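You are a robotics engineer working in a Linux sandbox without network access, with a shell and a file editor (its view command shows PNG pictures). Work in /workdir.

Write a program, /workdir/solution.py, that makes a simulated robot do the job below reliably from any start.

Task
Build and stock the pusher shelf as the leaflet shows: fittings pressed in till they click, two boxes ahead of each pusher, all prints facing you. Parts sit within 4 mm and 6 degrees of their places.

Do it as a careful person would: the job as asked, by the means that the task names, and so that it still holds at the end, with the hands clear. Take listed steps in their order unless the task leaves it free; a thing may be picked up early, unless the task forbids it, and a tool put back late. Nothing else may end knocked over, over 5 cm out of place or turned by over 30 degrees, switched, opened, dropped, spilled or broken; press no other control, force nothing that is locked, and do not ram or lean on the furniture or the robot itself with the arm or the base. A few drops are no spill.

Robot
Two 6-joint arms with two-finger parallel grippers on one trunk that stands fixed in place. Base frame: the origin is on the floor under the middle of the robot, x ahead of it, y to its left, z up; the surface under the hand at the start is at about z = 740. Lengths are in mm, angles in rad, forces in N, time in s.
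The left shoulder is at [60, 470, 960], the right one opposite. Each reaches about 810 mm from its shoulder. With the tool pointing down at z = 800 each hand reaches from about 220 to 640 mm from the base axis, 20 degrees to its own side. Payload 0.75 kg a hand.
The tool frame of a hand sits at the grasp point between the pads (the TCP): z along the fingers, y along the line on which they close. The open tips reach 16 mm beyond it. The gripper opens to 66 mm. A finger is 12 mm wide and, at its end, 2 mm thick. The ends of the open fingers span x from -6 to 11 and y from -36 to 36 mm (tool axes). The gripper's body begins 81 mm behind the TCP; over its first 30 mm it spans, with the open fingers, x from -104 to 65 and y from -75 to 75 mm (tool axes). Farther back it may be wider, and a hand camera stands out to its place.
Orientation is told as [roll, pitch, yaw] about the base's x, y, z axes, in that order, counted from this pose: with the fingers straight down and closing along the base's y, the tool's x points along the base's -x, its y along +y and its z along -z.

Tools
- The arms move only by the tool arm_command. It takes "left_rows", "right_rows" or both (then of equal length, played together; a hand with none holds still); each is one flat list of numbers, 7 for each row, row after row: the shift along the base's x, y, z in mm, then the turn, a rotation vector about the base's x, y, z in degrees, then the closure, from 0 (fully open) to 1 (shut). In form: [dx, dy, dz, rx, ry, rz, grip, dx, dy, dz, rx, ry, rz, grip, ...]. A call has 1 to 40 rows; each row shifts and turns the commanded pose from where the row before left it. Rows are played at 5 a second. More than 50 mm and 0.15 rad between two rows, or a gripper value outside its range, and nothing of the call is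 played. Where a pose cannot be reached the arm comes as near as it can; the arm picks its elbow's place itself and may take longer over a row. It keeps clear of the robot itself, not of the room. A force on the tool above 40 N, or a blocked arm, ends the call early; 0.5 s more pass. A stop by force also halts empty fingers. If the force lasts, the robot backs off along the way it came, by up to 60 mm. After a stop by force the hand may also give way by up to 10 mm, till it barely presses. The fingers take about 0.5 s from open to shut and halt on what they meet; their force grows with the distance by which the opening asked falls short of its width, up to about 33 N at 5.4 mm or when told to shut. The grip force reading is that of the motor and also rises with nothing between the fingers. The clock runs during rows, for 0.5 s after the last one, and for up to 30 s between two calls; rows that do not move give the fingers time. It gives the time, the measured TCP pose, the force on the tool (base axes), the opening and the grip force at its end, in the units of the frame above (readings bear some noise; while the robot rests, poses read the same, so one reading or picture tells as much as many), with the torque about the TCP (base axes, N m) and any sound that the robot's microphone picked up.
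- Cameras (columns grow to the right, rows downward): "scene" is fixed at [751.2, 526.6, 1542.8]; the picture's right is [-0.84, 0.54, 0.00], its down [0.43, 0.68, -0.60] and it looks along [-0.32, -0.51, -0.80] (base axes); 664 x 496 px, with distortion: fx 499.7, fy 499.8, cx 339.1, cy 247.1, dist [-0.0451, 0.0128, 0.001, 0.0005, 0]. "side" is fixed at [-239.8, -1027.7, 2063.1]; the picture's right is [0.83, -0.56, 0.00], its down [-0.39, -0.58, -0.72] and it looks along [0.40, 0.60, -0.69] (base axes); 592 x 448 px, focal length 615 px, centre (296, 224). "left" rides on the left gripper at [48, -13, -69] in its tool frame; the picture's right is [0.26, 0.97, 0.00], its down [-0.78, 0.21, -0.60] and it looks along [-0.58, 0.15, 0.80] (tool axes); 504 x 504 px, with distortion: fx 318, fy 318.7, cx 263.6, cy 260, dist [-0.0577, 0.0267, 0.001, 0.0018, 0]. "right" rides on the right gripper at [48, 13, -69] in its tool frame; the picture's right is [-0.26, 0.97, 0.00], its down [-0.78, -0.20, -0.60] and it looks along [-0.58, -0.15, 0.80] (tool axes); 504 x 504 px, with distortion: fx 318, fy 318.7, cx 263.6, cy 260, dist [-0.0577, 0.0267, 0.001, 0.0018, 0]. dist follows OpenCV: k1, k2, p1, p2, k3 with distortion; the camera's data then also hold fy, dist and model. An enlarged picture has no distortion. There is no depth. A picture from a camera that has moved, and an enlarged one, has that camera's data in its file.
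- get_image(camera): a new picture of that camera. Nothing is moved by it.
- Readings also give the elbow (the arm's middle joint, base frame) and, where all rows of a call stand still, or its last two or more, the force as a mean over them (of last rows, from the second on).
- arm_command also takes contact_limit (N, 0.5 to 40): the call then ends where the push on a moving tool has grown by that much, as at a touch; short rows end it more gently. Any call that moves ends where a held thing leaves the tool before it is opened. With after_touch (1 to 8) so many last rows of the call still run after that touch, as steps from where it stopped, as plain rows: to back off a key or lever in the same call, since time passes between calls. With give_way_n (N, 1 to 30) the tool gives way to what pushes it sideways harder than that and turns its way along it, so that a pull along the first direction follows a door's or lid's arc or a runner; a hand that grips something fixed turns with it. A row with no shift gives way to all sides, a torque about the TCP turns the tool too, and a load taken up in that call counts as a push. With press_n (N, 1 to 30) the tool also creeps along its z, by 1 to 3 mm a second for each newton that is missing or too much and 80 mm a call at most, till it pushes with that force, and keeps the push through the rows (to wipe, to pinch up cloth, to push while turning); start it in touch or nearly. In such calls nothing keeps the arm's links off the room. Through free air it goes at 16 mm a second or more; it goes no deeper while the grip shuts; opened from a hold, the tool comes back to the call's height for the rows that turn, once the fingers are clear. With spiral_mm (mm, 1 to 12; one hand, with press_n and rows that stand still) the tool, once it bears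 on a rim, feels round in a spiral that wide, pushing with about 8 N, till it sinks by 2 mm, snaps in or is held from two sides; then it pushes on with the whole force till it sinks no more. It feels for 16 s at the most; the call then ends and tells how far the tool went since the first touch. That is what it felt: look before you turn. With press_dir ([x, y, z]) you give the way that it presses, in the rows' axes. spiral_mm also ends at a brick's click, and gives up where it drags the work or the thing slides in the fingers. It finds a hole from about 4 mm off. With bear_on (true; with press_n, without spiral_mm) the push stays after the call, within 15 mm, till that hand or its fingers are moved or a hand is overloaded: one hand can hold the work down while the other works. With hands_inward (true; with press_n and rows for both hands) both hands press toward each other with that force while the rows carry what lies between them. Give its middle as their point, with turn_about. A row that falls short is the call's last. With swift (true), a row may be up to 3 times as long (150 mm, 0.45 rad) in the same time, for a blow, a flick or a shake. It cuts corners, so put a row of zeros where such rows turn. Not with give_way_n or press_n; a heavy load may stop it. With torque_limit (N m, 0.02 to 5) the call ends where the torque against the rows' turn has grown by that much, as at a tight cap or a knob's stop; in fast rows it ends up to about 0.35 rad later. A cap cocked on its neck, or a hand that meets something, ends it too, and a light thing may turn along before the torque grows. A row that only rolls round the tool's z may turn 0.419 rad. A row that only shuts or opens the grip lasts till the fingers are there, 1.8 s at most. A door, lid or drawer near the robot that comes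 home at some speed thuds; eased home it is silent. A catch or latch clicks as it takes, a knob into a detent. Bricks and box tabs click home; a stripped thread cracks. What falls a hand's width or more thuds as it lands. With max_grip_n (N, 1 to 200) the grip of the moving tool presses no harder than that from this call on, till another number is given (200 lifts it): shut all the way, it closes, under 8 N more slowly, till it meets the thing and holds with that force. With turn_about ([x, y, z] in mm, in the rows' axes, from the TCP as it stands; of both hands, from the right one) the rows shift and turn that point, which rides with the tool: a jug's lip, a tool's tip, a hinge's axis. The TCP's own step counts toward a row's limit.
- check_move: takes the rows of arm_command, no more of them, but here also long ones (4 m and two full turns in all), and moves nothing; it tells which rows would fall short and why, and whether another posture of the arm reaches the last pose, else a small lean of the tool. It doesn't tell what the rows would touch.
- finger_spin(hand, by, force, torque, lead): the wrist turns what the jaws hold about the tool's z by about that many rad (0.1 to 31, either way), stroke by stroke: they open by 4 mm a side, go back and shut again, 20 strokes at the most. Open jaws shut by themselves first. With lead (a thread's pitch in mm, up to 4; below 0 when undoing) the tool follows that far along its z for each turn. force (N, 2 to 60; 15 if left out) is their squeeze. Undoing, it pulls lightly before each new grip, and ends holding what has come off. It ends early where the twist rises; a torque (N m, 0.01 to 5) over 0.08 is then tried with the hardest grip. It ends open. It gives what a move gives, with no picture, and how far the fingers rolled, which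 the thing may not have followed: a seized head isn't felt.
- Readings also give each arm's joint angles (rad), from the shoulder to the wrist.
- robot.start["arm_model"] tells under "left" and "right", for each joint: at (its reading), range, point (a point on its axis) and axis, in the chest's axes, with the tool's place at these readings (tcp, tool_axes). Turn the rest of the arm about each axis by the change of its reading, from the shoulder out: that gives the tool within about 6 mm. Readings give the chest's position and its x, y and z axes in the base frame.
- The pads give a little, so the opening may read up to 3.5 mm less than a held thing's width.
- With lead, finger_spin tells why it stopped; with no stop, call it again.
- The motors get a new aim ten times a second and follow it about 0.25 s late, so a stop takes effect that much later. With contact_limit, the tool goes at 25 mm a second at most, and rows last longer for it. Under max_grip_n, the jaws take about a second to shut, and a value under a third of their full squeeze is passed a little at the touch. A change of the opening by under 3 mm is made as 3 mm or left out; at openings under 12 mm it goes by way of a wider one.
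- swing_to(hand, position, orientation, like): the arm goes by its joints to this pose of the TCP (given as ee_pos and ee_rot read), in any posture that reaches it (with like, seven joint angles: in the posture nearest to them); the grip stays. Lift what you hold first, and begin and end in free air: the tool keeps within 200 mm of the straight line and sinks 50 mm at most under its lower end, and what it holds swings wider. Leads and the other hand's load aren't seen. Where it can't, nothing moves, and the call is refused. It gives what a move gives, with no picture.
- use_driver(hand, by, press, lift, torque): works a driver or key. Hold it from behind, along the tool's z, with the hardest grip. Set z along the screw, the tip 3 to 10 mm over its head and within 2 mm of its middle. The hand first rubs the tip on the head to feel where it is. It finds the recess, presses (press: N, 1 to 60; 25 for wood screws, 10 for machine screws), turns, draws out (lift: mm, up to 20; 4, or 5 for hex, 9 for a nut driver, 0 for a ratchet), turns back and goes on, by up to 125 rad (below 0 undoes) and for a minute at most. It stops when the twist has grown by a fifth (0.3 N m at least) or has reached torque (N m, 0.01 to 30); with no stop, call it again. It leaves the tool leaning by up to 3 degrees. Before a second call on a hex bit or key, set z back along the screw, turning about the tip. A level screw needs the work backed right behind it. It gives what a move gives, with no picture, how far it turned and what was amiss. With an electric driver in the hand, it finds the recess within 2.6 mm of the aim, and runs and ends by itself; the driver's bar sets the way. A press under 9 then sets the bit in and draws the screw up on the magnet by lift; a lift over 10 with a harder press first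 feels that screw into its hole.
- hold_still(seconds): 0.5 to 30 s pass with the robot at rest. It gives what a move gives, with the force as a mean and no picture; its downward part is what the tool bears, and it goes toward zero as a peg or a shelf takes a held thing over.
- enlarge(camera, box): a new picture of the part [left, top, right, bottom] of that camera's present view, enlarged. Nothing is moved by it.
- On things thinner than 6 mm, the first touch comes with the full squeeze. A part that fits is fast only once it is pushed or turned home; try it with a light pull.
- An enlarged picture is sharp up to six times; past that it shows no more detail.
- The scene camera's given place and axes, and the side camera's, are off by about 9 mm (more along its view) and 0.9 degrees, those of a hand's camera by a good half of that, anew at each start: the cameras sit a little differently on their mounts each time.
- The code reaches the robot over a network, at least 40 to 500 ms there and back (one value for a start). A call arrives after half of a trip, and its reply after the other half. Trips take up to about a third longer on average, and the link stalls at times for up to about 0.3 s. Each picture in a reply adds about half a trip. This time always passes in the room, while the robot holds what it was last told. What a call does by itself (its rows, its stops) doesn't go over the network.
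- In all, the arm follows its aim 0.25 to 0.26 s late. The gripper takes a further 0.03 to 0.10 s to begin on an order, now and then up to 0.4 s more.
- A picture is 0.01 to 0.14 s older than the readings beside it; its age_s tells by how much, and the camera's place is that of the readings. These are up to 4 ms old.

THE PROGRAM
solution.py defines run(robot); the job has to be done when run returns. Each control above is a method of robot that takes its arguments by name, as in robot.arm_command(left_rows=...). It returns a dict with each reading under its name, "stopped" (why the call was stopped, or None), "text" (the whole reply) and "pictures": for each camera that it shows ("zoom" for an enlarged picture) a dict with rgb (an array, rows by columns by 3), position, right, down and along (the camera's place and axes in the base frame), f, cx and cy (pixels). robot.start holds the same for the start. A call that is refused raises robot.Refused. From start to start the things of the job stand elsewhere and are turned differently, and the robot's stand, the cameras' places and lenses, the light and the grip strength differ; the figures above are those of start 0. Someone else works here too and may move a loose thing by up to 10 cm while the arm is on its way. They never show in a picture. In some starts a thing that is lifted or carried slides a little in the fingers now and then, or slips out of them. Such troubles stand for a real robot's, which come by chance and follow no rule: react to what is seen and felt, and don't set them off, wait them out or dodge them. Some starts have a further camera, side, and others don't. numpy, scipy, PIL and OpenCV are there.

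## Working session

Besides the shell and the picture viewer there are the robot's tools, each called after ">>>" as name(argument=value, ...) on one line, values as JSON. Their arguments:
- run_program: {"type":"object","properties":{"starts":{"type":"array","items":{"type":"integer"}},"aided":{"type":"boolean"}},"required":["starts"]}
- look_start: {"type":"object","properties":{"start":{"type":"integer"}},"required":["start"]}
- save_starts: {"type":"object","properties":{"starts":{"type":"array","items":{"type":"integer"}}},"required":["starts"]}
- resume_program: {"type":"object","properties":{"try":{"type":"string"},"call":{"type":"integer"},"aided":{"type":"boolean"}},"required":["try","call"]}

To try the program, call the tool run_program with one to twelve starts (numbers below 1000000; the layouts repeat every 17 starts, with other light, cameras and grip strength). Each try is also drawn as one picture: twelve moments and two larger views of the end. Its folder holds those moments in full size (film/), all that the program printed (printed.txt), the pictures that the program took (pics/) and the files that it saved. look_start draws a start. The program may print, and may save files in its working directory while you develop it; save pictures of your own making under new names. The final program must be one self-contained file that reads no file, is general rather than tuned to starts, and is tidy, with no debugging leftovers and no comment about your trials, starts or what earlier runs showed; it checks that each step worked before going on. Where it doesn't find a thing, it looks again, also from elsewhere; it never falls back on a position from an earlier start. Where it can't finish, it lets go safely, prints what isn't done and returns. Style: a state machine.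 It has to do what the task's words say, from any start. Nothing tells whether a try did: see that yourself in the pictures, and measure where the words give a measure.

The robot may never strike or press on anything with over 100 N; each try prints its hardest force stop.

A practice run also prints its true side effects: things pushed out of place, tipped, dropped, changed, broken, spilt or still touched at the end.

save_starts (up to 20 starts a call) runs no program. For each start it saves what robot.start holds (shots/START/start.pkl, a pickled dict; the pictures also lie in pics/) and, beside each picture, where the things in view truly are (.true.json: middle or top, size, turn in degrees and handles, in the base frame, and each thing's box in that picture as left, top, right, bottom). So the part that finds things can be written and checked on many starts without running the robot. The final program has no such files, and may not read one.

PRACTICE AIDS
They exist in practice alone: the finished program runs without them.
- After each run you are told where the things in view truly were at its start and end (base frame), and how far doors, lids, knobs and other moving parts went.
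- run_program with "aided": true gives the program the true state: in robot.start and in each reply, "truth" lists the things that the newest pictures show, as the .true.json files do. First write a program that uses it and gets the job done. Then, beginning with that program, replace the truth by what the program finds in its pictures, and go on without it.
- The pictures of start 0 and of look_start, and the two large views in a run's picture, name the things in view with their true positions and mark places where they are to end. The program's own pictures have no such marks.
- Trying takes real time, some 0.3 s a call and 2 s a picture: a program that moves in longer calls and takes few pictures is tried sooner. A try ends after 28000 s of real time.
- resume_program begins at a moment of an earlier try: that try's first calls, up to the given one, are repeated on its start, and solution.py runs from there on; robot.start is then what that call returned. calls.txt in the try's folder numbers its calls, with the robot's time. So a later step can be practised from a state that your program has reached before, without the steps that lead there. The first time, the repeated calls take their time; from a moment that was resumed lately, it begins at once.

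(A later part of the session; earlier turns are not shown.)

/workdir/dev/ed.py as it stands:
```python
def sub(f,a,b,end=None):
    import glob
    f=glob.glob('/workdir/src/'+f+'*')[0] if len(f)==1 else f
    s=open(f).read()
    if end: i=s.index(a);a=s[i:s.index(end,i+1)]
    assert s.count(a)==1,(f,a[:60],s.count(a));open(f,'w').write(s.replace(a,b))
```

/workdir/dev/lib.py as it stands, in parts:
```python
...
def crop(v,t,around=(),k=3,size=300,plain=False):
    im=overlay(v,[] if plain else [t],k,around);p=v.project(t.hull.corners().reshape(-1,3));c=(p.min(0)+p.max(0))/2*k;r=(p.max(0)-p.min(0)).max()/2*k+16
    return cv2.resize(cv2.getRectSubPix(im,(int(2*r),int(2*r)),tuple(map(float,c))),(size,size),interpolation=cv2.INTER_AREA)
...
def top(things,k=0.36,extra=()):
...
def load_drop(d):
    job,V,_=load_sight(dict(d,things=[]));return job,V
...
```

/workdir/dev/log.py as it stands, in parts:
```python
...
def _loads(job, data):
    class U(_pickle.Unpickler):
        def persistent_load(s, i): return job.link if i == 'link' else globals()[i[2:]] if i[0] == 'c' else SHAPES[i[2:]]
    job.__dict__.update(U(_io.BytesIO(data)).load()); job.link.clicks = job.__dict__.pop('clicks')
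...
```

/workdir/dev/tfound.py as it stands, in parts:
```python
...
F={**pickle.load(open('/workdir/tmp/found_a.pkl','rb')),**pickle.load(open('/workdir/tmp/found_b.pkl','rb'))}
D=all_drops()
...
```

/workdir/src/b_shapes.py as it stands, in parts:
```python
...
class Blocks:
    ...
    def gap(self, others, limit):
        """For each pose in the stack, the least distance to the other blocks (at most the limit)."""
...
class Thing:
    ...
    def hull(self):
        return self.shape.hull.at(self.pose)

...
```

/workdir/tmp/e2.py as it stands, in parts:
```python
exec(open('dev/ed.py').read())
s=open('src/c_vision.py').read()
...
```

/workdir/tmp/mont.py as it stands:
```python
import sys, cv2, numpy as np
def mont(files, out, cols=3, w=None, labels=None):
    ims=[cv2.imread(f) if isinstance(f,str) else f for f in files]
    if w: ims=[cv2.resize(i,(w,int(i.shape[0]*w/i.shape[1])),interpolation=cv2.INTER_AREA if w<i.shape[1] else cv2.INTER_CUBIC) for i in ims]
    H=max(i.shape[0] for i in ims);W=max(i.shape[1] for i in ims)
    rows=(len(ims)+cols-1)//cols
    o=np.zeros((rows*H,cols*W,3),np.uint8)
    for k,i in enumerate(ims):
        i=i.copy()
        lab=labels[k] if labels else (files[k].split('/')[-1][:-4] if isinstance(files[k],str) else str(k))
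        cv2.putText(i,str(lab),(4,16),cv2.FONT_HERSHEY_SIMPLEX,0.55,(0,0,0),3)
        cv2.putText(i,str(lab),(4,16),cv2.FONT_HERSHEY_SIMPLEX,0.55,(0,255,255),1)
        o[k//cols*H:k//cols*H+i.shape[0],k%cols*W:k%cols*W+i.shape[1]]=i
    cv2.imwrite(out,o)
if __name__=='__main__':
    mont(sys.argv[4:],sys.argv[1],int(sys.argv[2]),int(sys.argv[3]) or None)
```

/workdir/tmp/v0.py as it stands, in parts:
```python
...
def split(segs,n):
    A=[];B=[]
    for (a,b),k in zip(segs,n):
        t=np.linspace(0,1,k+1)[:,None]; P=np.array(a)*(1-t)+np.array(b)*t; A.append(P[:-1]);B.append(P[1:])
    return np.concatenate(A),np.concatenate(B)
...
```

```bash
cd /workdir; cat src/b_shapes.py
```

```text
# ------------------------------------------------------------------------------------------------ blocks

class Blocks:
    """Rectangular blocks: the poses of their middles, their half sizes and their looks."""

    def __init__(self, poses, halves, looks):
        self.poses, self.halves, self.looks = poses, halves, looks

    def __add__(self, other):
        return Blocks(np.concatenate([self.poses, other.poses], -3), np.concatenate([self.halves, other.halves]),
                      np.concatenate([self.looks, other.looks]))

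    def __getitem__(self, chosen):
        return Blocks(self.poses[..., chosen, :, :], self.halves[chosen], self.looks[chosen])

    def at(self, pose):
        return Blocks(pose[..., None, :, :] @ self.poses, self.halves, self.looks)

    def grown(self, margin):
        return Blocks(self.poses, self.halves + margin, self.looks)

    def corners(self):
        signs = np.array(list(itertools.product((-1, 1), repeat=3)))
        return apply(self.poses[:, None], signs * self.halves[:, None])

    def gap(self, others, limit):
        """For each pose in the stack, the least distance to the other blocks (at most the limit)."""
        stack = self.poses.shape[:-3]
        mine = self.poses.reshape((int(np.prod(stack)),) + self.poses.shape[-3:])
        reach, span = (abs(poses[..., :3, :3]) @ halves[..., None] for poses, halves in
                       ((mine, self.halves), (others.poses, others.halves)))
        near = True
        for axis in (X, Y, Z):
            near = near & (abs(mine[..., axis, 3:] - others.poses[:, axis, 3]) < reach[..., axis, :] + span[:, axis, 0] + limit)
        case, i, j = np.nonzero(near)
        relative = invert(mine[case, i]) @ others.poses[j]
        axes = np.swapaxes(relative[:, :3, :3], 1, 2)
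        crossed = np.cross(np.eye(3)[:, None], axes[:, None]).reshape(-1, 9, 3)
        tests = np.concatenate([np.broadcast_to(np.eye(3), axes.shape), axes, unit(crossed)], 1)
        apart = (abs(tests @ relative[:, :3, 3:]) - abs(tests) @ self.halves[i, :, None]
                 - abs(tests @ relative[:, :3, :3]) @ others.halves[j, :, None])[..., 0]
        gaps = np.full(len(mine), float(limit))
        np.minimum.at(gaps, case, np.where(norm(tests) > 0.5, apart, -np.inf).max(1))
        return gaps.reshape(stack)

    def trace(self, eye, rays):
        """For each ray from the eye, the distance to the first opaque block and the colour seen."""
        rotations = self.poses[:, :3, :3]
        origins = ((eye - self.poses[:, :3, 3])[:, None] @ rotations)
        slopes = 1 / (rays @ rotations + 1e-12)
        middle, half = -origins * slopes, self.halves[:, None] * abs(slopes)
        entries = middle - half
        depths = entries.max(-1)
        depths[(depths > (middle + half).min(-1)) | (depths < 0)] = 1e5
        opacity = self.looks[:, 3:]
        block, ray = np.where(opacity == 1, depths, 2e5).argmin(0), np.arange(len(rays))
        face = entries[block, ray].argmax(-1)
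        normals = -rotations[block, :, face] * np.sign(slopes[block, ray, face])[:, None]
        colours = self.looks[block, :3] * (0.68 + normals @ [0.02, 0.01, 0.32])[:, None]
        for clear in np.flatnonzero(opacity < 1):
            colours += (depths[clear] < depths[block, ray])[:, None] * opacity[clear] * (self.looks[clear, :3] - colours)
        return depths[block, ray], colours


def blocks(look, *extents):
    """Blocks of one look (red, green and blue beside the table's grey, and opacity) from x, y and z ranges."""
    ranges = np.array(extents, float).reshape(-1, 3, 2)
    return Blocks(make_pose(np.eye(3), ranges.mean(-1)), np.diff(ranges)[..., 0] / 2, np.tile(look, (len(ranges), 1)))


def join(parts):
    return sum(parts, NOTHING)


BLACK, GREY, WHITE = (0.31, 0.29, 0.27, 1), (1.1, 1.08, 1.08, 1), (1.4, 1.38, 1.36, 1)
CLEAR, CREAM, WOOD, YELLOW = (0.62, 0.74, 0.73, 0.3), (1.27, 1.2, 1.12, 1), (1.32, 1.07, 0.77, 1), (1.5, 1.3, 0.3, 1)
BOX_LOOKS = {"teal": (0.5, 1.03, 1.01, 1), "purple": (0.9, 0.63, 1.11, 1), "orange": (1.5, 0.92, 0.5, 1)}
NOTHING = blocks(BLACK)
TABLE_TOP = blocks((0.93, 0.93, 0.93, 1), (0, 2000, -2000, 2000, TABLE - 100, TABLE))
ROBOT_PLATE = blocks(BLACK, (-200, 190, -800, 800, TABLE, 840))


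# ------------------------------------------------------------------------------------------------- robot

FINGER = join([blocks(BLACK, (-1.4 - 0.36 * end, 8.2 + 0.28 * end, *sorted((0, side * (2 + 0.36 * start))),
                              -end / np.cos(slant), -start / np.cos(slant))).at(shift(y=1 - side, z=TIP[Z]) @ turn(X, slant))
               for start, end in ((0, 10), (10, 26), (26, 48)) for side, slant in ((1, 4 * DEG), (-1, 25 * DEG))])
FINGER += blocks(BLACK, (-23, 30, 4, 25, -80, -32))
HAND = blocks(BLACK, (-24, 34, -75, 75, -112, -79), (42, 74, -40, 40, -100, -55), (-108, -20, -32, 32, -150, -95),
              (-36, 50, -48, 48, -215, -100))
LIMBS = (blocks(BLACK, (-35, 80, -35, 35, 0, 335)), blocks(BLACK, (-32, 32, -40, 40, -35, 320)))


def fingers(opening):
    """Both fingers in the tool frame."""
    finger = FINGER.at(shift(y=max(opening, 0) / 2))
    return finger + finger.at(np.diag([1.0, -1.0, 1.0, 1.0]))


def arm_blocks(side, joints, opening):
    upper, fore, _, tool = link_poses(side, joints)
    return (fingers(opening) + HAND).at(tool) + LIMBS[0].at(upper) + LIMBS[1].at(fore)


# ------------------------------------------------------------------------------------------------ things

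TRACK_X, DIVIDER_X = (-70.2, -14.1, 42.0), (-98.2, -42.1, 14.0, 70.0)
DECK_TOP, POCKET_FLOOR, POCKET_Y = 16.0, 11.0, 8.1


def deck_blocks():
    edges = sorted([x + side * 15.65 for x in TRACK_X for side in (-1, 1)]
                   + [x + side * 7.55 for x in DIVIDER_X for side in (-1, 1)] + [-114, 114])
    ribs = [(left, right, -62.8, 79, 11, 16) for left, right in zip(edges[::2], edges[1::2])]
    return blocks(BLACK, *ribs, (-114, 114, -88.5, 88.5, 0, 5), (-114, 114, -66.9, 88.5, 5, 11),
                  (-114, 114, 79, 88.5, 11, 16), (-114, 114, -66.9, -62.8, 11, 16),
                  (-105, 77, -78.8, -71.5, 5, 16), (-114, 114, -88.5, -82.6, 5, 16), (-114, -105, -82.6, -66.9, 5, 16),
                  (77, 90.5, -82.6, -66.9, 5, 16), (105.5, 114, -82.6, -66.9, 5, 16),
                  (90.5, 105.5, -82.6, -79.8, 5, 16), (90.5, 105.5, -69.2, -66.9, 5, 16))


class Shape:
    """What a kind of thing looks like, what room it takes and how it can lie on the table."""

    def __init__(self, parts, hue, tips=(), hull=None, slides=None):
        self.parts, self.hue, self.hull = parts, hue, hull or parts
        self.rests = [self.grounded(tip) for tip in (np.eye(4), *tips)]
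        axes, signs = np.eye(3), np.array(list(itertools.product((-1, 1), repeat=2)))
        self.length = axes[parts.halves[0].argmax()]
        self.slides = np.array([(0, 0, 0), *(slides or (-13 * self.length, 13 * self.length))])
        across = np.array([a * axes[(k + 1) % 3] + b * axes[(k + 2) % 3] for k in range(3) for a, b in signs])
        along = np.repeat(axes, 4, 0)
        self.ends = [apply(parts.poses[:, None], (across + side * along) * parts.halves[:, None]).reshape(-1, 3)
                     for side in (-1, 1)]

    def grounded(self, tip):
        """The shape tipped, with its middle over the origin and its lowest point on the table."""
        corners = self.hull.at(tip).corners().reshape(-1, 3)
        middle = (corners.min(0) + corners.max(0)) / 2 * (not np.allclose(tip, np.eye(4)))
        return shift(-middle[X], -middle[Y], -corners[:, Z].min()) @ tip

    def pieces(self, length):
        """The edges of the blocks, cut into pieces of about this length."""
        start, end = self.ends
        counts = np.round(norm(end - start) / length + 0.1).astype(int)
        edge = np.repeat(np.arange(len(counts)), counts)
        index = np.arange(len(edge)) - (np.cumsum(counts) - counts)[edge]
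        step = (end - start)[edge] / counts[edge, None]
        return start[edge] + index[:, None] * step, start[edge] + (index[:, None] + 1) * step


def tipped(axis, *angles):
    return [turn(axis, angle * DEG) for angle in angles]


STRIP = blocks(WHITE, (-90, 90, -1.5, 1.5, 0, 36))
BOX, BOX_ROUNDING = (-24, 24, -14, 14, 0, 82), 0.4
SHAPES = {
    "deck": Shape(deck_blocks(), "dark", hull=blocks(BLACK, (-114, 114, -88.5, 88.5, 0, DECK_TOP)),
                  slides=[(x, 0, 0) for x in (-56, -28, -14, 14, 28, 56)] + [(0, -13, 0), (0, 13, 0)]),
    "slab": Shape(blocks(BLACK, (-114, 114, -88.5, 88.5, 0, DECK_TOP)), "dark"),
    "leaflet": Shape(blocks(WHITE, (-210, 210, 0, 2, 0, 305)).at(turn(X, -32 * DEG)), "pale"),
    "stand": Shape(blocks(WOOD, (-130, 130, -35, 35, 0, 15)), "wood"),
    "track": Shape(blocks(GREY, (-15, 15, -70, 70, 0, 9), (-15, 15, 62, 70, 9, 21))
                   + blocks(WHITE, (-13, 13, -67, -63.5, 9, 61.5), (-13, 13, -63.5, -43.5, 9, 13.5),
                            (-6, 6, -58, -48, 13.5, 26))
                   + blocks(CREAM, (-4, 4, -43.5, 62, 9, 9.4)), "pale", tipped(Y, 90, -90)),
    "divider": Shape(blocks(WHITE, (-7, 7, -70, 70, 0, 5)) + blocks(CLEAR, (-1.2, 1.2, -70, 70, 5, 44)), "pale",
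                     tipped(Y, 98.4)),
    "fence": Shape(blocks(CLEAR, (-90, 90, -2, 2, 0, 55)), "pale", tipped(X, 90)),
    "strip": Shape(STRIP + join([blocks(look, (x - 26.2, x + 26.2, -1.52, -1.48, 22.7, 34))
                                 for x, look in zip((-56.1, 0, 56.1), BOX_LOOKS.values())]), "pale", tipped(X, 90, -90), hull=STRIP),
    "flag": Shape(blocks(GREY, (-7, 7, -5, 5, 0, 26)) + blocks(YELLOW, (-19.5, 19.5, -1, 1, 26, 86)), "yellow",
                  tipped(X, 93.5, -93.5)),
    **{hue: Shape(blocks(look, BOX).grown(-BOX_ROUNDING), hue, tipped(X, 90, -90) + tipped(Y, 90, -90), hull=blocks(look, BOX))
       for hue, look in BOX_LOOKS.items()},
}


class Thing:
    """A thing on the table, in a hand, or in a seat on a base: the stand or the deck."""

    def __init__(self, kind, pose):
        self.kind, self.shape, self.pose = kind, SHAPES[kind], pose
        self.base = self.seat = None
        self.moves = 0

    def put_on(self, base, seat):
        """From now on the thing goes along with the deck or the stand."""
        self.base, self.seat, self.pose = base, seat, base.pose @ seat

    @property
    def parts(self):
        return self.shape.parts.at(self.pose)

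    @property
    def hull(self):
        return self.shape.hull.at(self.pose)

    @property
    def middle(self):
        return self.hull.corners().mean((0, 1))

    @property
    def is_propped(self):
        """Whether it lies loose on or against another thing, and not flat on the table."""
        heights, *flat = (np.sort(self.shape.hull.at(pose).corners()[..., Z]) for pose in (shift(z=-TABLE) @ self.pose, *self.shape.rests))
        return not self.base and abs(flat - heights).max((1, 2)).min() > 4

    def outline(self, view, scene):
        """The pieces of its edges that the view shows, and the step in colour to expect across each."""
        eye = view.pose[:3, 3]
        distance = norm(self.middle - eye)
        start, end = self.shape.pieces(np.clip(12 * distance / view.focal[0], 3, 14))
        first, last = apply(self.pose, start) - eye, apply(self.pose, end) - eye
        middle = (first + last) / 2
        shown = view.shows(first + eye) & view.shows(last + eye) & (norm(np.cross(unit(first), unit(last))) * view.focal[0] > 2)
        if not shown.any():
            return start[shown], end[shown], start[shown]
        aside, middle = 0.35 * unit(np.cross(last, first))[shown], middle[shown]
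        offsets = scene.poses[:, :3, 3] - eye
        in_the_way = norm(np.cross(offsets[:, None], unit(middle))).min(1) < norm(scene.halves) + 1
        depths, colours = scene[in_the_way].trace(eye, unit(np.concatenate([middle - aside, middle + aside])))
        depths, colours = depths.reshape(2, -1), colours.reshape(2, -1, 3)
        step = (colours[1] - colours[0]) / colours.mean((0, 2))[:, None]
        seen = (depths.min(0) > norm(middle) - 2.5) & ((norm(step) > 0.005) | (abs(depths[1] - depths[0]) > 3))
        return start[shown][seen], end[shown][seen], step[seen]


# -------------------------------------------------------------------------------------------------- grips

Grip = namedtuple("Grip", "pose width opening merit")
DOWN = (0, 0, -1)


def pinches(across, width, tips, toward=DOWN, play=16, merit=0.0, flush=False):
    """Grips that close along an axis of a thing, with the fingertips at these places, at several leans.

    In a flush grip it is the lower corner of the tips that keeps its depth as the tool leans.
    """
    poses, merits = [], []
    for (*tip, worth), lean, flip in itertools.product(tips, np.arange(-45, 46, 7.5) * DEG, (1, -1)):
        closing = flip * np.eye(3)[across]
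        place = np.array(tip) - flush * 4.8 * abs(np.sin(lean)) * np.array(toward)
        poses.append(make_pose(np.column_stack([np.cross(closing, toward), closing, toward]), place)
                     @ turn(Y, lean) @ shift(*-TIP))
        merits.append(merit + worth - flush * 4 * abs(lean))
    return Grip(np.array(poses), width, min(width + play, FULL_OPENING), np.array(merits))


def from_both_faces(across, width, face, depth, tips, **options):
    """Flush grips for a thing that lies on either of two opposite faces."""
    return [pinches(across, width, [np.array(tip) + side * depth * np.eye(4)[face] for tip in tips],
                    tuple(side * np.eye(3)[face]), flush=True, **options) for side in (1, -1)]


def along_x(z, *places):
    return [(x, 0, z, -abs(x) / 14) for x in places]


def along_y(z, *places):
    return [(0, y, z, -abs(y) / 14) for y in places]


GRIPS = {
    "deck": [pinches(across, width, [(x, y, 11.8, -np.hypot(x, y) / 12) for x in xs for y in ys], play=11, flush=True)
             for across, width, xs, ys in ((X, 41, TRACK_X, (-40, -20, 0, 25, 50)), (X, 36.5, [95.8], (-20, 5, 30)),
                                           (X, 8.2, [-109.9], (-20, 5, 30)), (Y, 25.7, TRACK_X, [-75.6]), (Y, 9.5, TRACK_X, [83.8]))],
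    "track": [pinches(X, 30, along_y(5.2, -15, 0, 15, 30), flush=True), pinches(Y, 3.5, [(0, -65.2, 47, 0)], merit=-8),
              *from_both_faces(Y, 3.5, X, 0, [(0, -65.2, 40, -8)]), *from_both_faces(Z, 9, X, 0, along_y(4.5, -15, 10, 35), merit=-8),
              pinches(X, 30, along_y(7, -20, 0, 20), toward=(0, 0, 1), flush=True)],
    "divider": [pinches(X, 2.4, along_y(30, -50, -25, -12, 0, 12, 25, 50)),
                *from_both_faces(Z, 44, X, 7.5, along_y(22, -50, -35, 0, 35, 50))],
    "fence": [pinches(Y, 4, along_x(41, -80, -56, 0, 56, 80)),
              *from_both_faces(Z, 55, Y, 2.5, along_x(27.5, -65, -40, 0, 40, 65))],
    "strip": [pinches(Y, 3, along_x(27, -75, -50, -25, 0, 25, 50, 75), play=13),
              *from_both_faces(Z, 36, Y, 2, along_x(18, -65, -40, 0, 40, 65))],
    "flag": [pinches(Y, 10, [(0, 0, 15, 0)], flush=True), pinches(Y, 2, [(0, 0, 70, 0)], merit=-4),
             *from_both_faces(X, 14, Y, 3, [(0, 0, 8, 0)]), *from_both_faces(Y, 2, X, -4, [(0, 0, 45, -4), (0, 0, 70, -4)])],
    **dict.fromkeys(BOX_LOOKS, [pinches(Y, 28, [(0, 0, 65, 0)], flush=True), pinches(X, 48, [(0, 0, 60, 0)], merit=-2),
                                *from_both_faces(X, 48, Y, 2, [(0, 0, z, -2) for z in (18, 41, 64)]),
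                                *from_both_faces(Y, 28, X, -4, [(0, 0, z, -2) for z in (18, 41, 64)])]),
}


# -------------------------------------------------------------------------------------------- the leaflet

Step = namedtuple("Step", "stage name kind seat")
LANES = ("left", "middle", "right")
STEPS = [
    *(Step(1, f"{lane} track", "track", shift(x, POCKET_Y, POCKET_FLOOR)) for lane, x in zip(LANES, TRACK_X)),
    *(Step(2, f"divider {n}", "divider", shift(x, POCKET_Y, POCKET_FLOOR)) for n, x in enumerate(DIVIDER_X, 1)),
    Step(3, "fence", "fence", shift(-14, -69.2, 5)),
    *(Step(4 + 2 * lane + row, f"{('first', 'second')[row]} {hue} box", hue, shift(TRACK_X[lane], -53.2, 20.2))
      for lane, hue in enumerate(BOX_LOOKS) for row in (0, 1)),
    Step(10, "price strip", "strip", shift(-14, -80.7, 5.5)),
    Step(11, "flag", "flag", shift(98, -74.5, 6.5)),
]
IN_STAND = {"fence": shift(-30, 20, 4), "strip": shift(-30, -20, 6), "flag": shift(112, 0, 4)}
REVERSIBLE, CLICKING = ("divider",), ("track", "divider", "fence", "flag")


def way_in(step):
    """The part's poses on the deck, from where it waits to where it is let go.

    The strip leans forward, so that the rear finger clears the fence and the boxes.
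    """
    if step.kind in BOX_LOOKS:
        second = step.name.startswith("second")
        return np.array([shift(step.seat[X, 3], y, z) for y, z in
                         ((-92 if second else -84, 66), (-48, 66), (-49, 39 if second else 21))])
    rim = DECK_TOP - step.seat[Z, 3]
    if step.kind == "strip":
        return np.array([shift(0, y, z) @ step.seat @ turn(X, 14 * DEG) for y, z in ((-2, 60), (-2, rim + 3), (0, 0))])
    return np.array([shift(z=z) @ step.seat for z in ({"track": 24, "flag": 30}.get(step.kind, 52), rim + 3, 0)])
```

```bash
cd /workdir; python3 - <<'EOF'
exec(open('dev/ed.py').read())
sub('b',"return not self.base and abs(flat - heights).max((1, 2)).min() > 4","return not self.base and bool(abs(flat - heights).max((1, 2)).min() > 4)")
EOF
export OMP_NUM_THREADS=1 OPENBLAS_NUM_THREADS=1
(timeout 550 python3 dev/tfound.py "range(0,24)" > tmp/p1.txt 2>&1 &  timeout 550 python3 dev/tfound.py "range(24,49)" > tmp/p2.txt 2>&1; wait); cat tmp/p1.txt tmp/p2.txt | cut -c1-330
```

```text
0 propped: track(z34,up[-0.1 -0.   1. ]) | track->None s33 w30 lean3 legs1 1s
1 propped: track(z34,up[-0.1 -0.   1. ]) | track->None s33 w30 lean3 legs1 1s
2 propped: track(z34,up[-0.1 -0.   1. ]) | track->None s33 w30 lean3 legs1 1s
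3 propped: 
4 propped: track(z19,up[0.  0.1 1. ]) | track->None s29 w30 lean4 legs1 0s
5 propped: 
6 propped: 
7 propped: flag(z18,up[ 0.1 -1.  -0.3]) | flag->None s32 w14 lean11 legs1 0s
8 propped: track(z97,up[0. 0. 1.]) | track->None s34 w30 lean2 legs1 1s
9 propped: track(z97,up[0. 0. 1.]) | track->None s32 w30 lean1 legs1 1s
10 propped: track(z97,up[0. 0. 1.]) divider(z33,up[-0.  0.  1.]) flag(z16,up[ 0.  -1.  -0.3]) | track->None s32 w30 lean1 legs1 1s | divider->None s32 w2 lean1 legs1 1s | flag->None s32 w14 lean9 legs1 0s
11 propped: divider(z32,up[0. 0. 1.]) orange(z23,up[-0.2  0.9 -0.3]) | divider->None s32 w2 lean1 legs1 1s | orange->None s9 w48 lean39 legs1 0s
12 propped: track(z34,up[0. 0. 1.]) | track->None s32 w30 lean1 legs1 1s
13 propped: track(z34,up[0. 0. 1.]) divider(z17,up[ 0.9 -0.  -0.5]) | track->None s32 w30 lean1 legs1 1s | NOPLAN 6s
14 propped: track(z33,up[0.1 0.  1. ]) divider(z17,up[ 0.9 -0.  -0.5]) purple(z35,up[ 0. -1.  0.]) | purple->None s30 w48 lean2 legs1 0s | track->None s32 w30 lean5 legs1 1s | NOPLAN 7s
15 propped: track(z33,up[0. 0. 1.]) divider(z17,up[ 0.9 -0.  -0.5]) purple(z32,up[ 0. -1.  0.]) track(z32,up[-1. -0. -0.]) | track->None s18 w4 lean3 legs1 0s | track->None s18 w4 lean0 legs1 1s | purple->None s30 w48 lean2 legs1 0s | NOPLAN 6s
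16 propped: track(z33,up[ 0. -0.  1.]) divider(z17,up[ 0.8 -0.  -0.5]) purple(z32,up[ 0. -1.  0.]) track(z32,up[-1. -0. -0.]) flag(z48,up[-0.1  0.7  0.7]) | track->None s18 w4 lean2 legs1 1s | purple->None s31 w48 lean1 legs1 0s | track->None s17 w9 lean1 legs1 1s | NOPLAN 7s
17 propped: track(z33,up[ 0. -0.  1.]) divider(z17,up[ 0.9 -0.  -0.5]) purple(z32,up[ 0. -1.  0.]) track(z32,up[-1. -0. -0.]) | track->None s18 w4 lean2 legs1 0s | purple->None s31 w48 lean1 legs1 0s | track->None s18 w4 lean1 legs1 1s | NOPLAN 7s
18 propped: strip(z14,up[ 0.1  1.  -0. ]) | strip->None s24 w36 lean2 legs1 0s
19 propped: purple(z19,up[ 0.   1.  -0.1]) | purple->None s29 w48 lean4 legs1 0s
20 propped: purple(z19,up[ 0.   1.  -0.1]) track(z39,up[ 0.9  0.4 -0. ]) | track->None s13 w9 lean27 legs1 1s | purple->None s29 w48 lean4 legs1 0s
21 propped: purple(z19,up[ 0.   1.  -0.1]) track(z39,up[ 0.9  0.4 -0. ]) | track->None s14 w9 lean27 legs1 1s | purple->None s29 w48 lean4 legs1 0s
22 propped: purple(z19,up[ 0.   1.  -0.1]) track(z39,up[ 0.9  0.4 -0. ]) | track->None s14 w9 lean27 legs1 1s | purple->None s29 w48 lean4 legs1 0s
23 propped: purple(z21,up[ 0.   1.  -0.1]) track(z39,up[ 0.9  0.4 -0. ]) teal(z17,up[-0.  -1.   0.1]) | track->None s14 w9 lean27 legs1 1s | purple->None s29 w48 lean4 legs1 0s | teal->None s29 w48 lean3 legs1 0s
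24 propped: track(z27,up[-1.   0.1  0. ]) | track->None s18 w4 lean6 legs1 1s
25 propped: track(z27,up[-1.   0.1  0. ]) divider(z15,up[-1.  -0.1  0.2]) | track->None s18 w4 lean6 legs1 0s | NOPLAN 0s
26 propped: track(z27,up[-1.   0.1  0. ]) divider(z32,up[ 0.1 -0.2  1. ]) | divider->None s26 w2 lean14 legs1 0s | track->None s18 w4 lean6 legs1 0s
27 propped: track(z27,up[-1.   0.1  0. ]) | track->None s18 w4 lean6 legs1 0s
28 propped: track(z27,up[-1.   0.1  0. ]) | track->None s18 w4 lean6 legs1 0s
29 propped: orange(z31,up[-1.  -0.1  0.1]) | orange->None s20 w28 lean15 legs1 0s
30 propped: track(z27,up[ 1.  -0.1  0. ]) | track->None s2 w9 lean16 legs1 0s
31 propped: track(z28,up[ 1.  -0.2 -0.1]) | purple->None s35 w28 lean0 legs1 1s | track->None s9 w4 lean22 legs1 0s
32 propped: divider(z19,up[-1.  -0.  -0.1]) orange(z48,up[ 0.  0. -1.]) | orange->None s15 w28 lean51 legs1 0s | divider->None s29 w44 lean7 legs1 0s
33 propped: divider(z20,up[-1.  -0.1 -0.2]) orange(z45,up[ 0. -0. -1.]) strip(z25,up[-0.1  1.  -0.1]) | orange->None s15 w28 lean50 legs1 0s | strip->None s30 w36 lean4 legs1 0s | divider->None s27 w44 lean10 legs1 0s
34 propped: divider(z20,up[-1.  -0.1 -0.2]) orange(z45,up[ 0. -0. -1.]) track(z22,up[ 1.  -0.  -0.2]) teal(z30,up[-0.3  1.   0. ]) | orange->None s15 w28 lean50 legs1 0s | teal->None s25 w48 lean17 legs1 0s | track->None s11 w9 lean11 legs1 0s | divider->None s28 w44 lean10 legs1 0s
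35 propped: divider(z95,up[-0.  0.  1.]) | divider->None s35 w2 lean0 legs1 0s
36 propped: divider(z95,up[-0.  0.  1.]) teal(z24,up[ 0.4  0.9 -0. ]) | divider->None s35 w2 lean0 legs1 0s | NOPLAN 0s
37 propped: divider(z95,up[-0.  0.  1.]) teal(z24,up[ 0.4  0.9 -0. ]) | divider->None s35 w2 lean0 legs1 0s | NOPLAN 0s
38 propped: divider(z95,up[-0.  0.  1.]) teal(z24,up[ 0.4  0.9 -0. ]) | divider->None s35 w2 lean0 legs1 0s | NOPLAN 0s
39 propped: divider(z95,up[-0.  0.  1.]) teal(z24,up[ 0.4  0.9 -0. ]) divider(z11,up[-1.  -0.   0.1]) | divider->None s35 w2 lean0 legs1 0s | divider->None s23 w44 lean11 legs1 0s | NOPLAN 0s
40 propped: divider(z95,up[-0.  0.  1.]) teal(z23,up[0.4 0.9 0. ]) divider(z11,up[-1.  -0.   0.1]) | divider->None s35 w2 lean0 legs1 0s | divider->None s24 w44 lean11 legs1 1s | NOPLAN 0s
41 propped: divider(z26,up[-1.  -0.  -0.2]) | divider->None s26 w44 lean15 legs1 0s
42 propped: divider(z26,up[-1.  -0.  -0.2]) divider(z24,up[ 1.  -0.  -0.1]) | divider->None s26 w44 lean15 legs1 0s | NOPLAN 6s
43 propped: divider(z23,up[-1.  -0.  -0.1]) divider(z25,up[ 1.   0.  -0.2]) | divider->None s28 w44 lean9 legs1 7s | NOPLAN 6s
44 propped: divider(z24,up[-1.  -0.  -0.1]) divider(z25,up[ 1.  -0.1 -0.2]) orange(z28,up[ 0.   1.  -0.3]) | orange->None s29 w48 lean17 legs1 0s | divider->None s29 w44 lean10 legs1 6s | NOPLAN 5s
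45 propped: divider(z22,up[-1.  -0.  -0.1]) divider(z25,up[ 1.  -0.1 -0.2]) orange(z28,up[ 0.   1.  -0.3]) | orange->None s29 w48 lean17 legs1 0s | divider->None s28 w44 lean9 legs1 7s | NOPLAN 5s
46 propped: divider(z23,up[-1.  -0.  -0.1]) divider(z26,up[ 1.  -0.1 -0.2]) orange(z27,up[-0.   1.  -0.3]) strip(z13,up[0.  1.  0.1]) | orange->None s29 w48 lean17 legs1 0s | divider->None s28 w44 lean9 legs1 6s | strip->None s-10 w36 lean38 legs1 5s | NOPLAN 5s
47 propped: track(z42,up[ 0.1 -0.3  0.9]) purple(z27,up[-0.   0.9 -0.3]) | track->None s27 w30 lean18 legs1 0s | purple->None s28 w48 lean20 legs1 0s
48 propped: 
```

```bash
cd /workdir; export OMP_NUM_THREADS=1 OPENBLAS_NUM_THREADS=1; grep -n "^def top" -A16 dev/lib.py; grep -n "^def mont" -A10 dev/lib.py; grep -n "^def overlay" -A14 dev/lib.py;  grep -n "^def crop" -A8 dev/lib.py; grep -n "^def load_drop" -A8 dev/lib.py
```

```text
94:def top(things,k=0.36,extra=()):
95-    im=np.full((int(700*k),int(1100*k),3),255,np.uint8);px=lambda P:np.c_[(550-P[:,1])*k,(880-P[:,0])*k].astype(np.int32)
96-    for h in SHOULDER: cv2.circle(im,tuple(map(int,px(SHOULDER[h][None])[0])),int(600*k),(220,220,220),1)
97-    for B,c in [(t.hull,COL[t.kind]) for t in things]+[(b,(0,0,255)) for b in extra]:
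98-        for C in B.corners(): cv2.polylines(im,[cv2.convexHull(px(C))],True,c,1,cv2.LINE_AA)
99-    for t in things:
100-        if t.kind=='deck': cv2.polylines(im,[px(apply(t.pose,[(-114,-85,0),(114,-85,0)]))],True,(0,0,0),2,cv2.LINE_AA)
101-    cv2.rectangle(im,(0,0),(im.shape[1]-1,im.shape[0]-1),(0,0,0))
102-    return im
103-exec(open('/workdir/dev/log.py').read().replace('def run(robot)','def dev_run(robot)'))
104-class Replayer:
105-    """plays the logged replies back, from a call number on"""
106-    Refused=ZeroDivisionError
107-    def __init__(s,run,n=None):
108-        s.C=calls(run);s.n0=s.C[0][1].get('n',0);s.n=s.n0 if n is None else n;s.start=first_start(run);s.t=0
109-    def readings(s):
110-        rd={}
52:def overlay(v,things,k=1,around=(),mask=False):
53-    im=cv2.resize(bgr(v.image),None,fx=k,fy=k,interpolation=cv2.INTER_CUBIC)
54-    if mask:
55-        m=cv2.resize(v.free,None,fx=k,fy=k,interpolation=cv2.INTER_NEAREST);cs,_=cv2.findContours(m,cv2.RETR_LIST,cv2.CHAIN_APPROX_SIMPLE);cv2.drawContours(im,cs,-1,(255,0,255),1)
56-    scene=join([t.parts for t in (*things,*around)])+TABLE_TOP+v.others
57-    for t in things:
58-        a,b,st=t.outline(v,scene)
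59-        for a,b,s in zip(v.project(apply(t.pose,a)),v.project(apply(t.pose,b)),norm(st)):
60-            a,b=(a+.5)*k-.5,(b+.5)*k-.5
61-            cv2.line(im,tuple(((a*.8+b*.2)*16).astype(int)),tuple(((b*.8+a*.2)*16).astype(int)),(0,255,0) if s>.4 else (0,0,255),1,cv2.LINE_AA,4)
62-    return im
63-def load_survey():
64-    O=pickle.load(open('/workdir/tmp/survey.pkl','rb'));R={}
65-    for st,(V,D) in O.items():
66-        L=[]
78:def crop(v,t,around=(),k=3,size=300,plain=False):
79-    im=overlay(v,[] if plain else [t],k,around);p=v.project(t.hull.corners().reshape(-1,3));c=(p.min(0)+p.max(0))/2*k;r=(p.max(0)-p.min(0)).max()/2*k+16
80-    return cv2.resize(cv2.getRectSubPix(im,(int(2*r),int(2*r)),tuple(map(float,c))),(size,size),interpolation=cv2.INTER_AREA)
81-def align(K,T):
82-    """moves the true things into the frame of the found ones"""
83-    A=[];B=[]
84-    for k in K:
85-        c=[u for u in T if u.kind==k.kind]
86-        if c:
190:def load_drop(d):
191-    job,V,_=load_sight(dict(d,things=[]));return job,V
192-def all_drops(): return pickle.load(open('/workdir/tmp/drops.pkl','rb'))
```

```bash
cd /workdir; export OMP_NUM_THREADS=1 OPENBLAS_NUM_THREADS=1; cat > tmp/v1.py <<'EOF'
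src=open('/workdir/dev/tfound.py').read().split("if __name__")[0];exec(src)
ims=[];labels=[]
for i,kind in ((13,'divider'),(25,'divider'),(36,'teal'),(42,'divider')):
    job,V=load_drop(D[i]);_loads(job,F[i]);w=job.world
    t=[t for t in w.loose if t.is_propped and t.kind==kind][-1]
    for v in V[:2]: ims.append(crop(v,t,[u for u in w.things if u is not t],size=300));labels.append(str(i))
    ims.append(cv2.resize(top(w.things,extra=[t.hull]),(460,300)));labels.append('')
    print(i,t.middle,[ (u.kind,round(float(u.hull.gap(t.hull,30)))) for u in w.things if u is not t and u.hull.gap(t.hull,30)<30])
cv2.imwrite('/workdir/tmp/a.png',np.vstack([np.hstack(ims[k:k+3]) for k in range(0,len(ims),3)]))
EOF
python3 tmp/v1.py
```

```text
13 [518.8 221.3 757.3] [('divider', -2)]
25 [534.7 359.3 755. ] [('orange', 0), ('divider', 24), ('purple', 17)]
36 [464.5 506.2 764.1] []
42 [504.6 145.1 764.4] [('deck', 2), ('divider', 28)]
```

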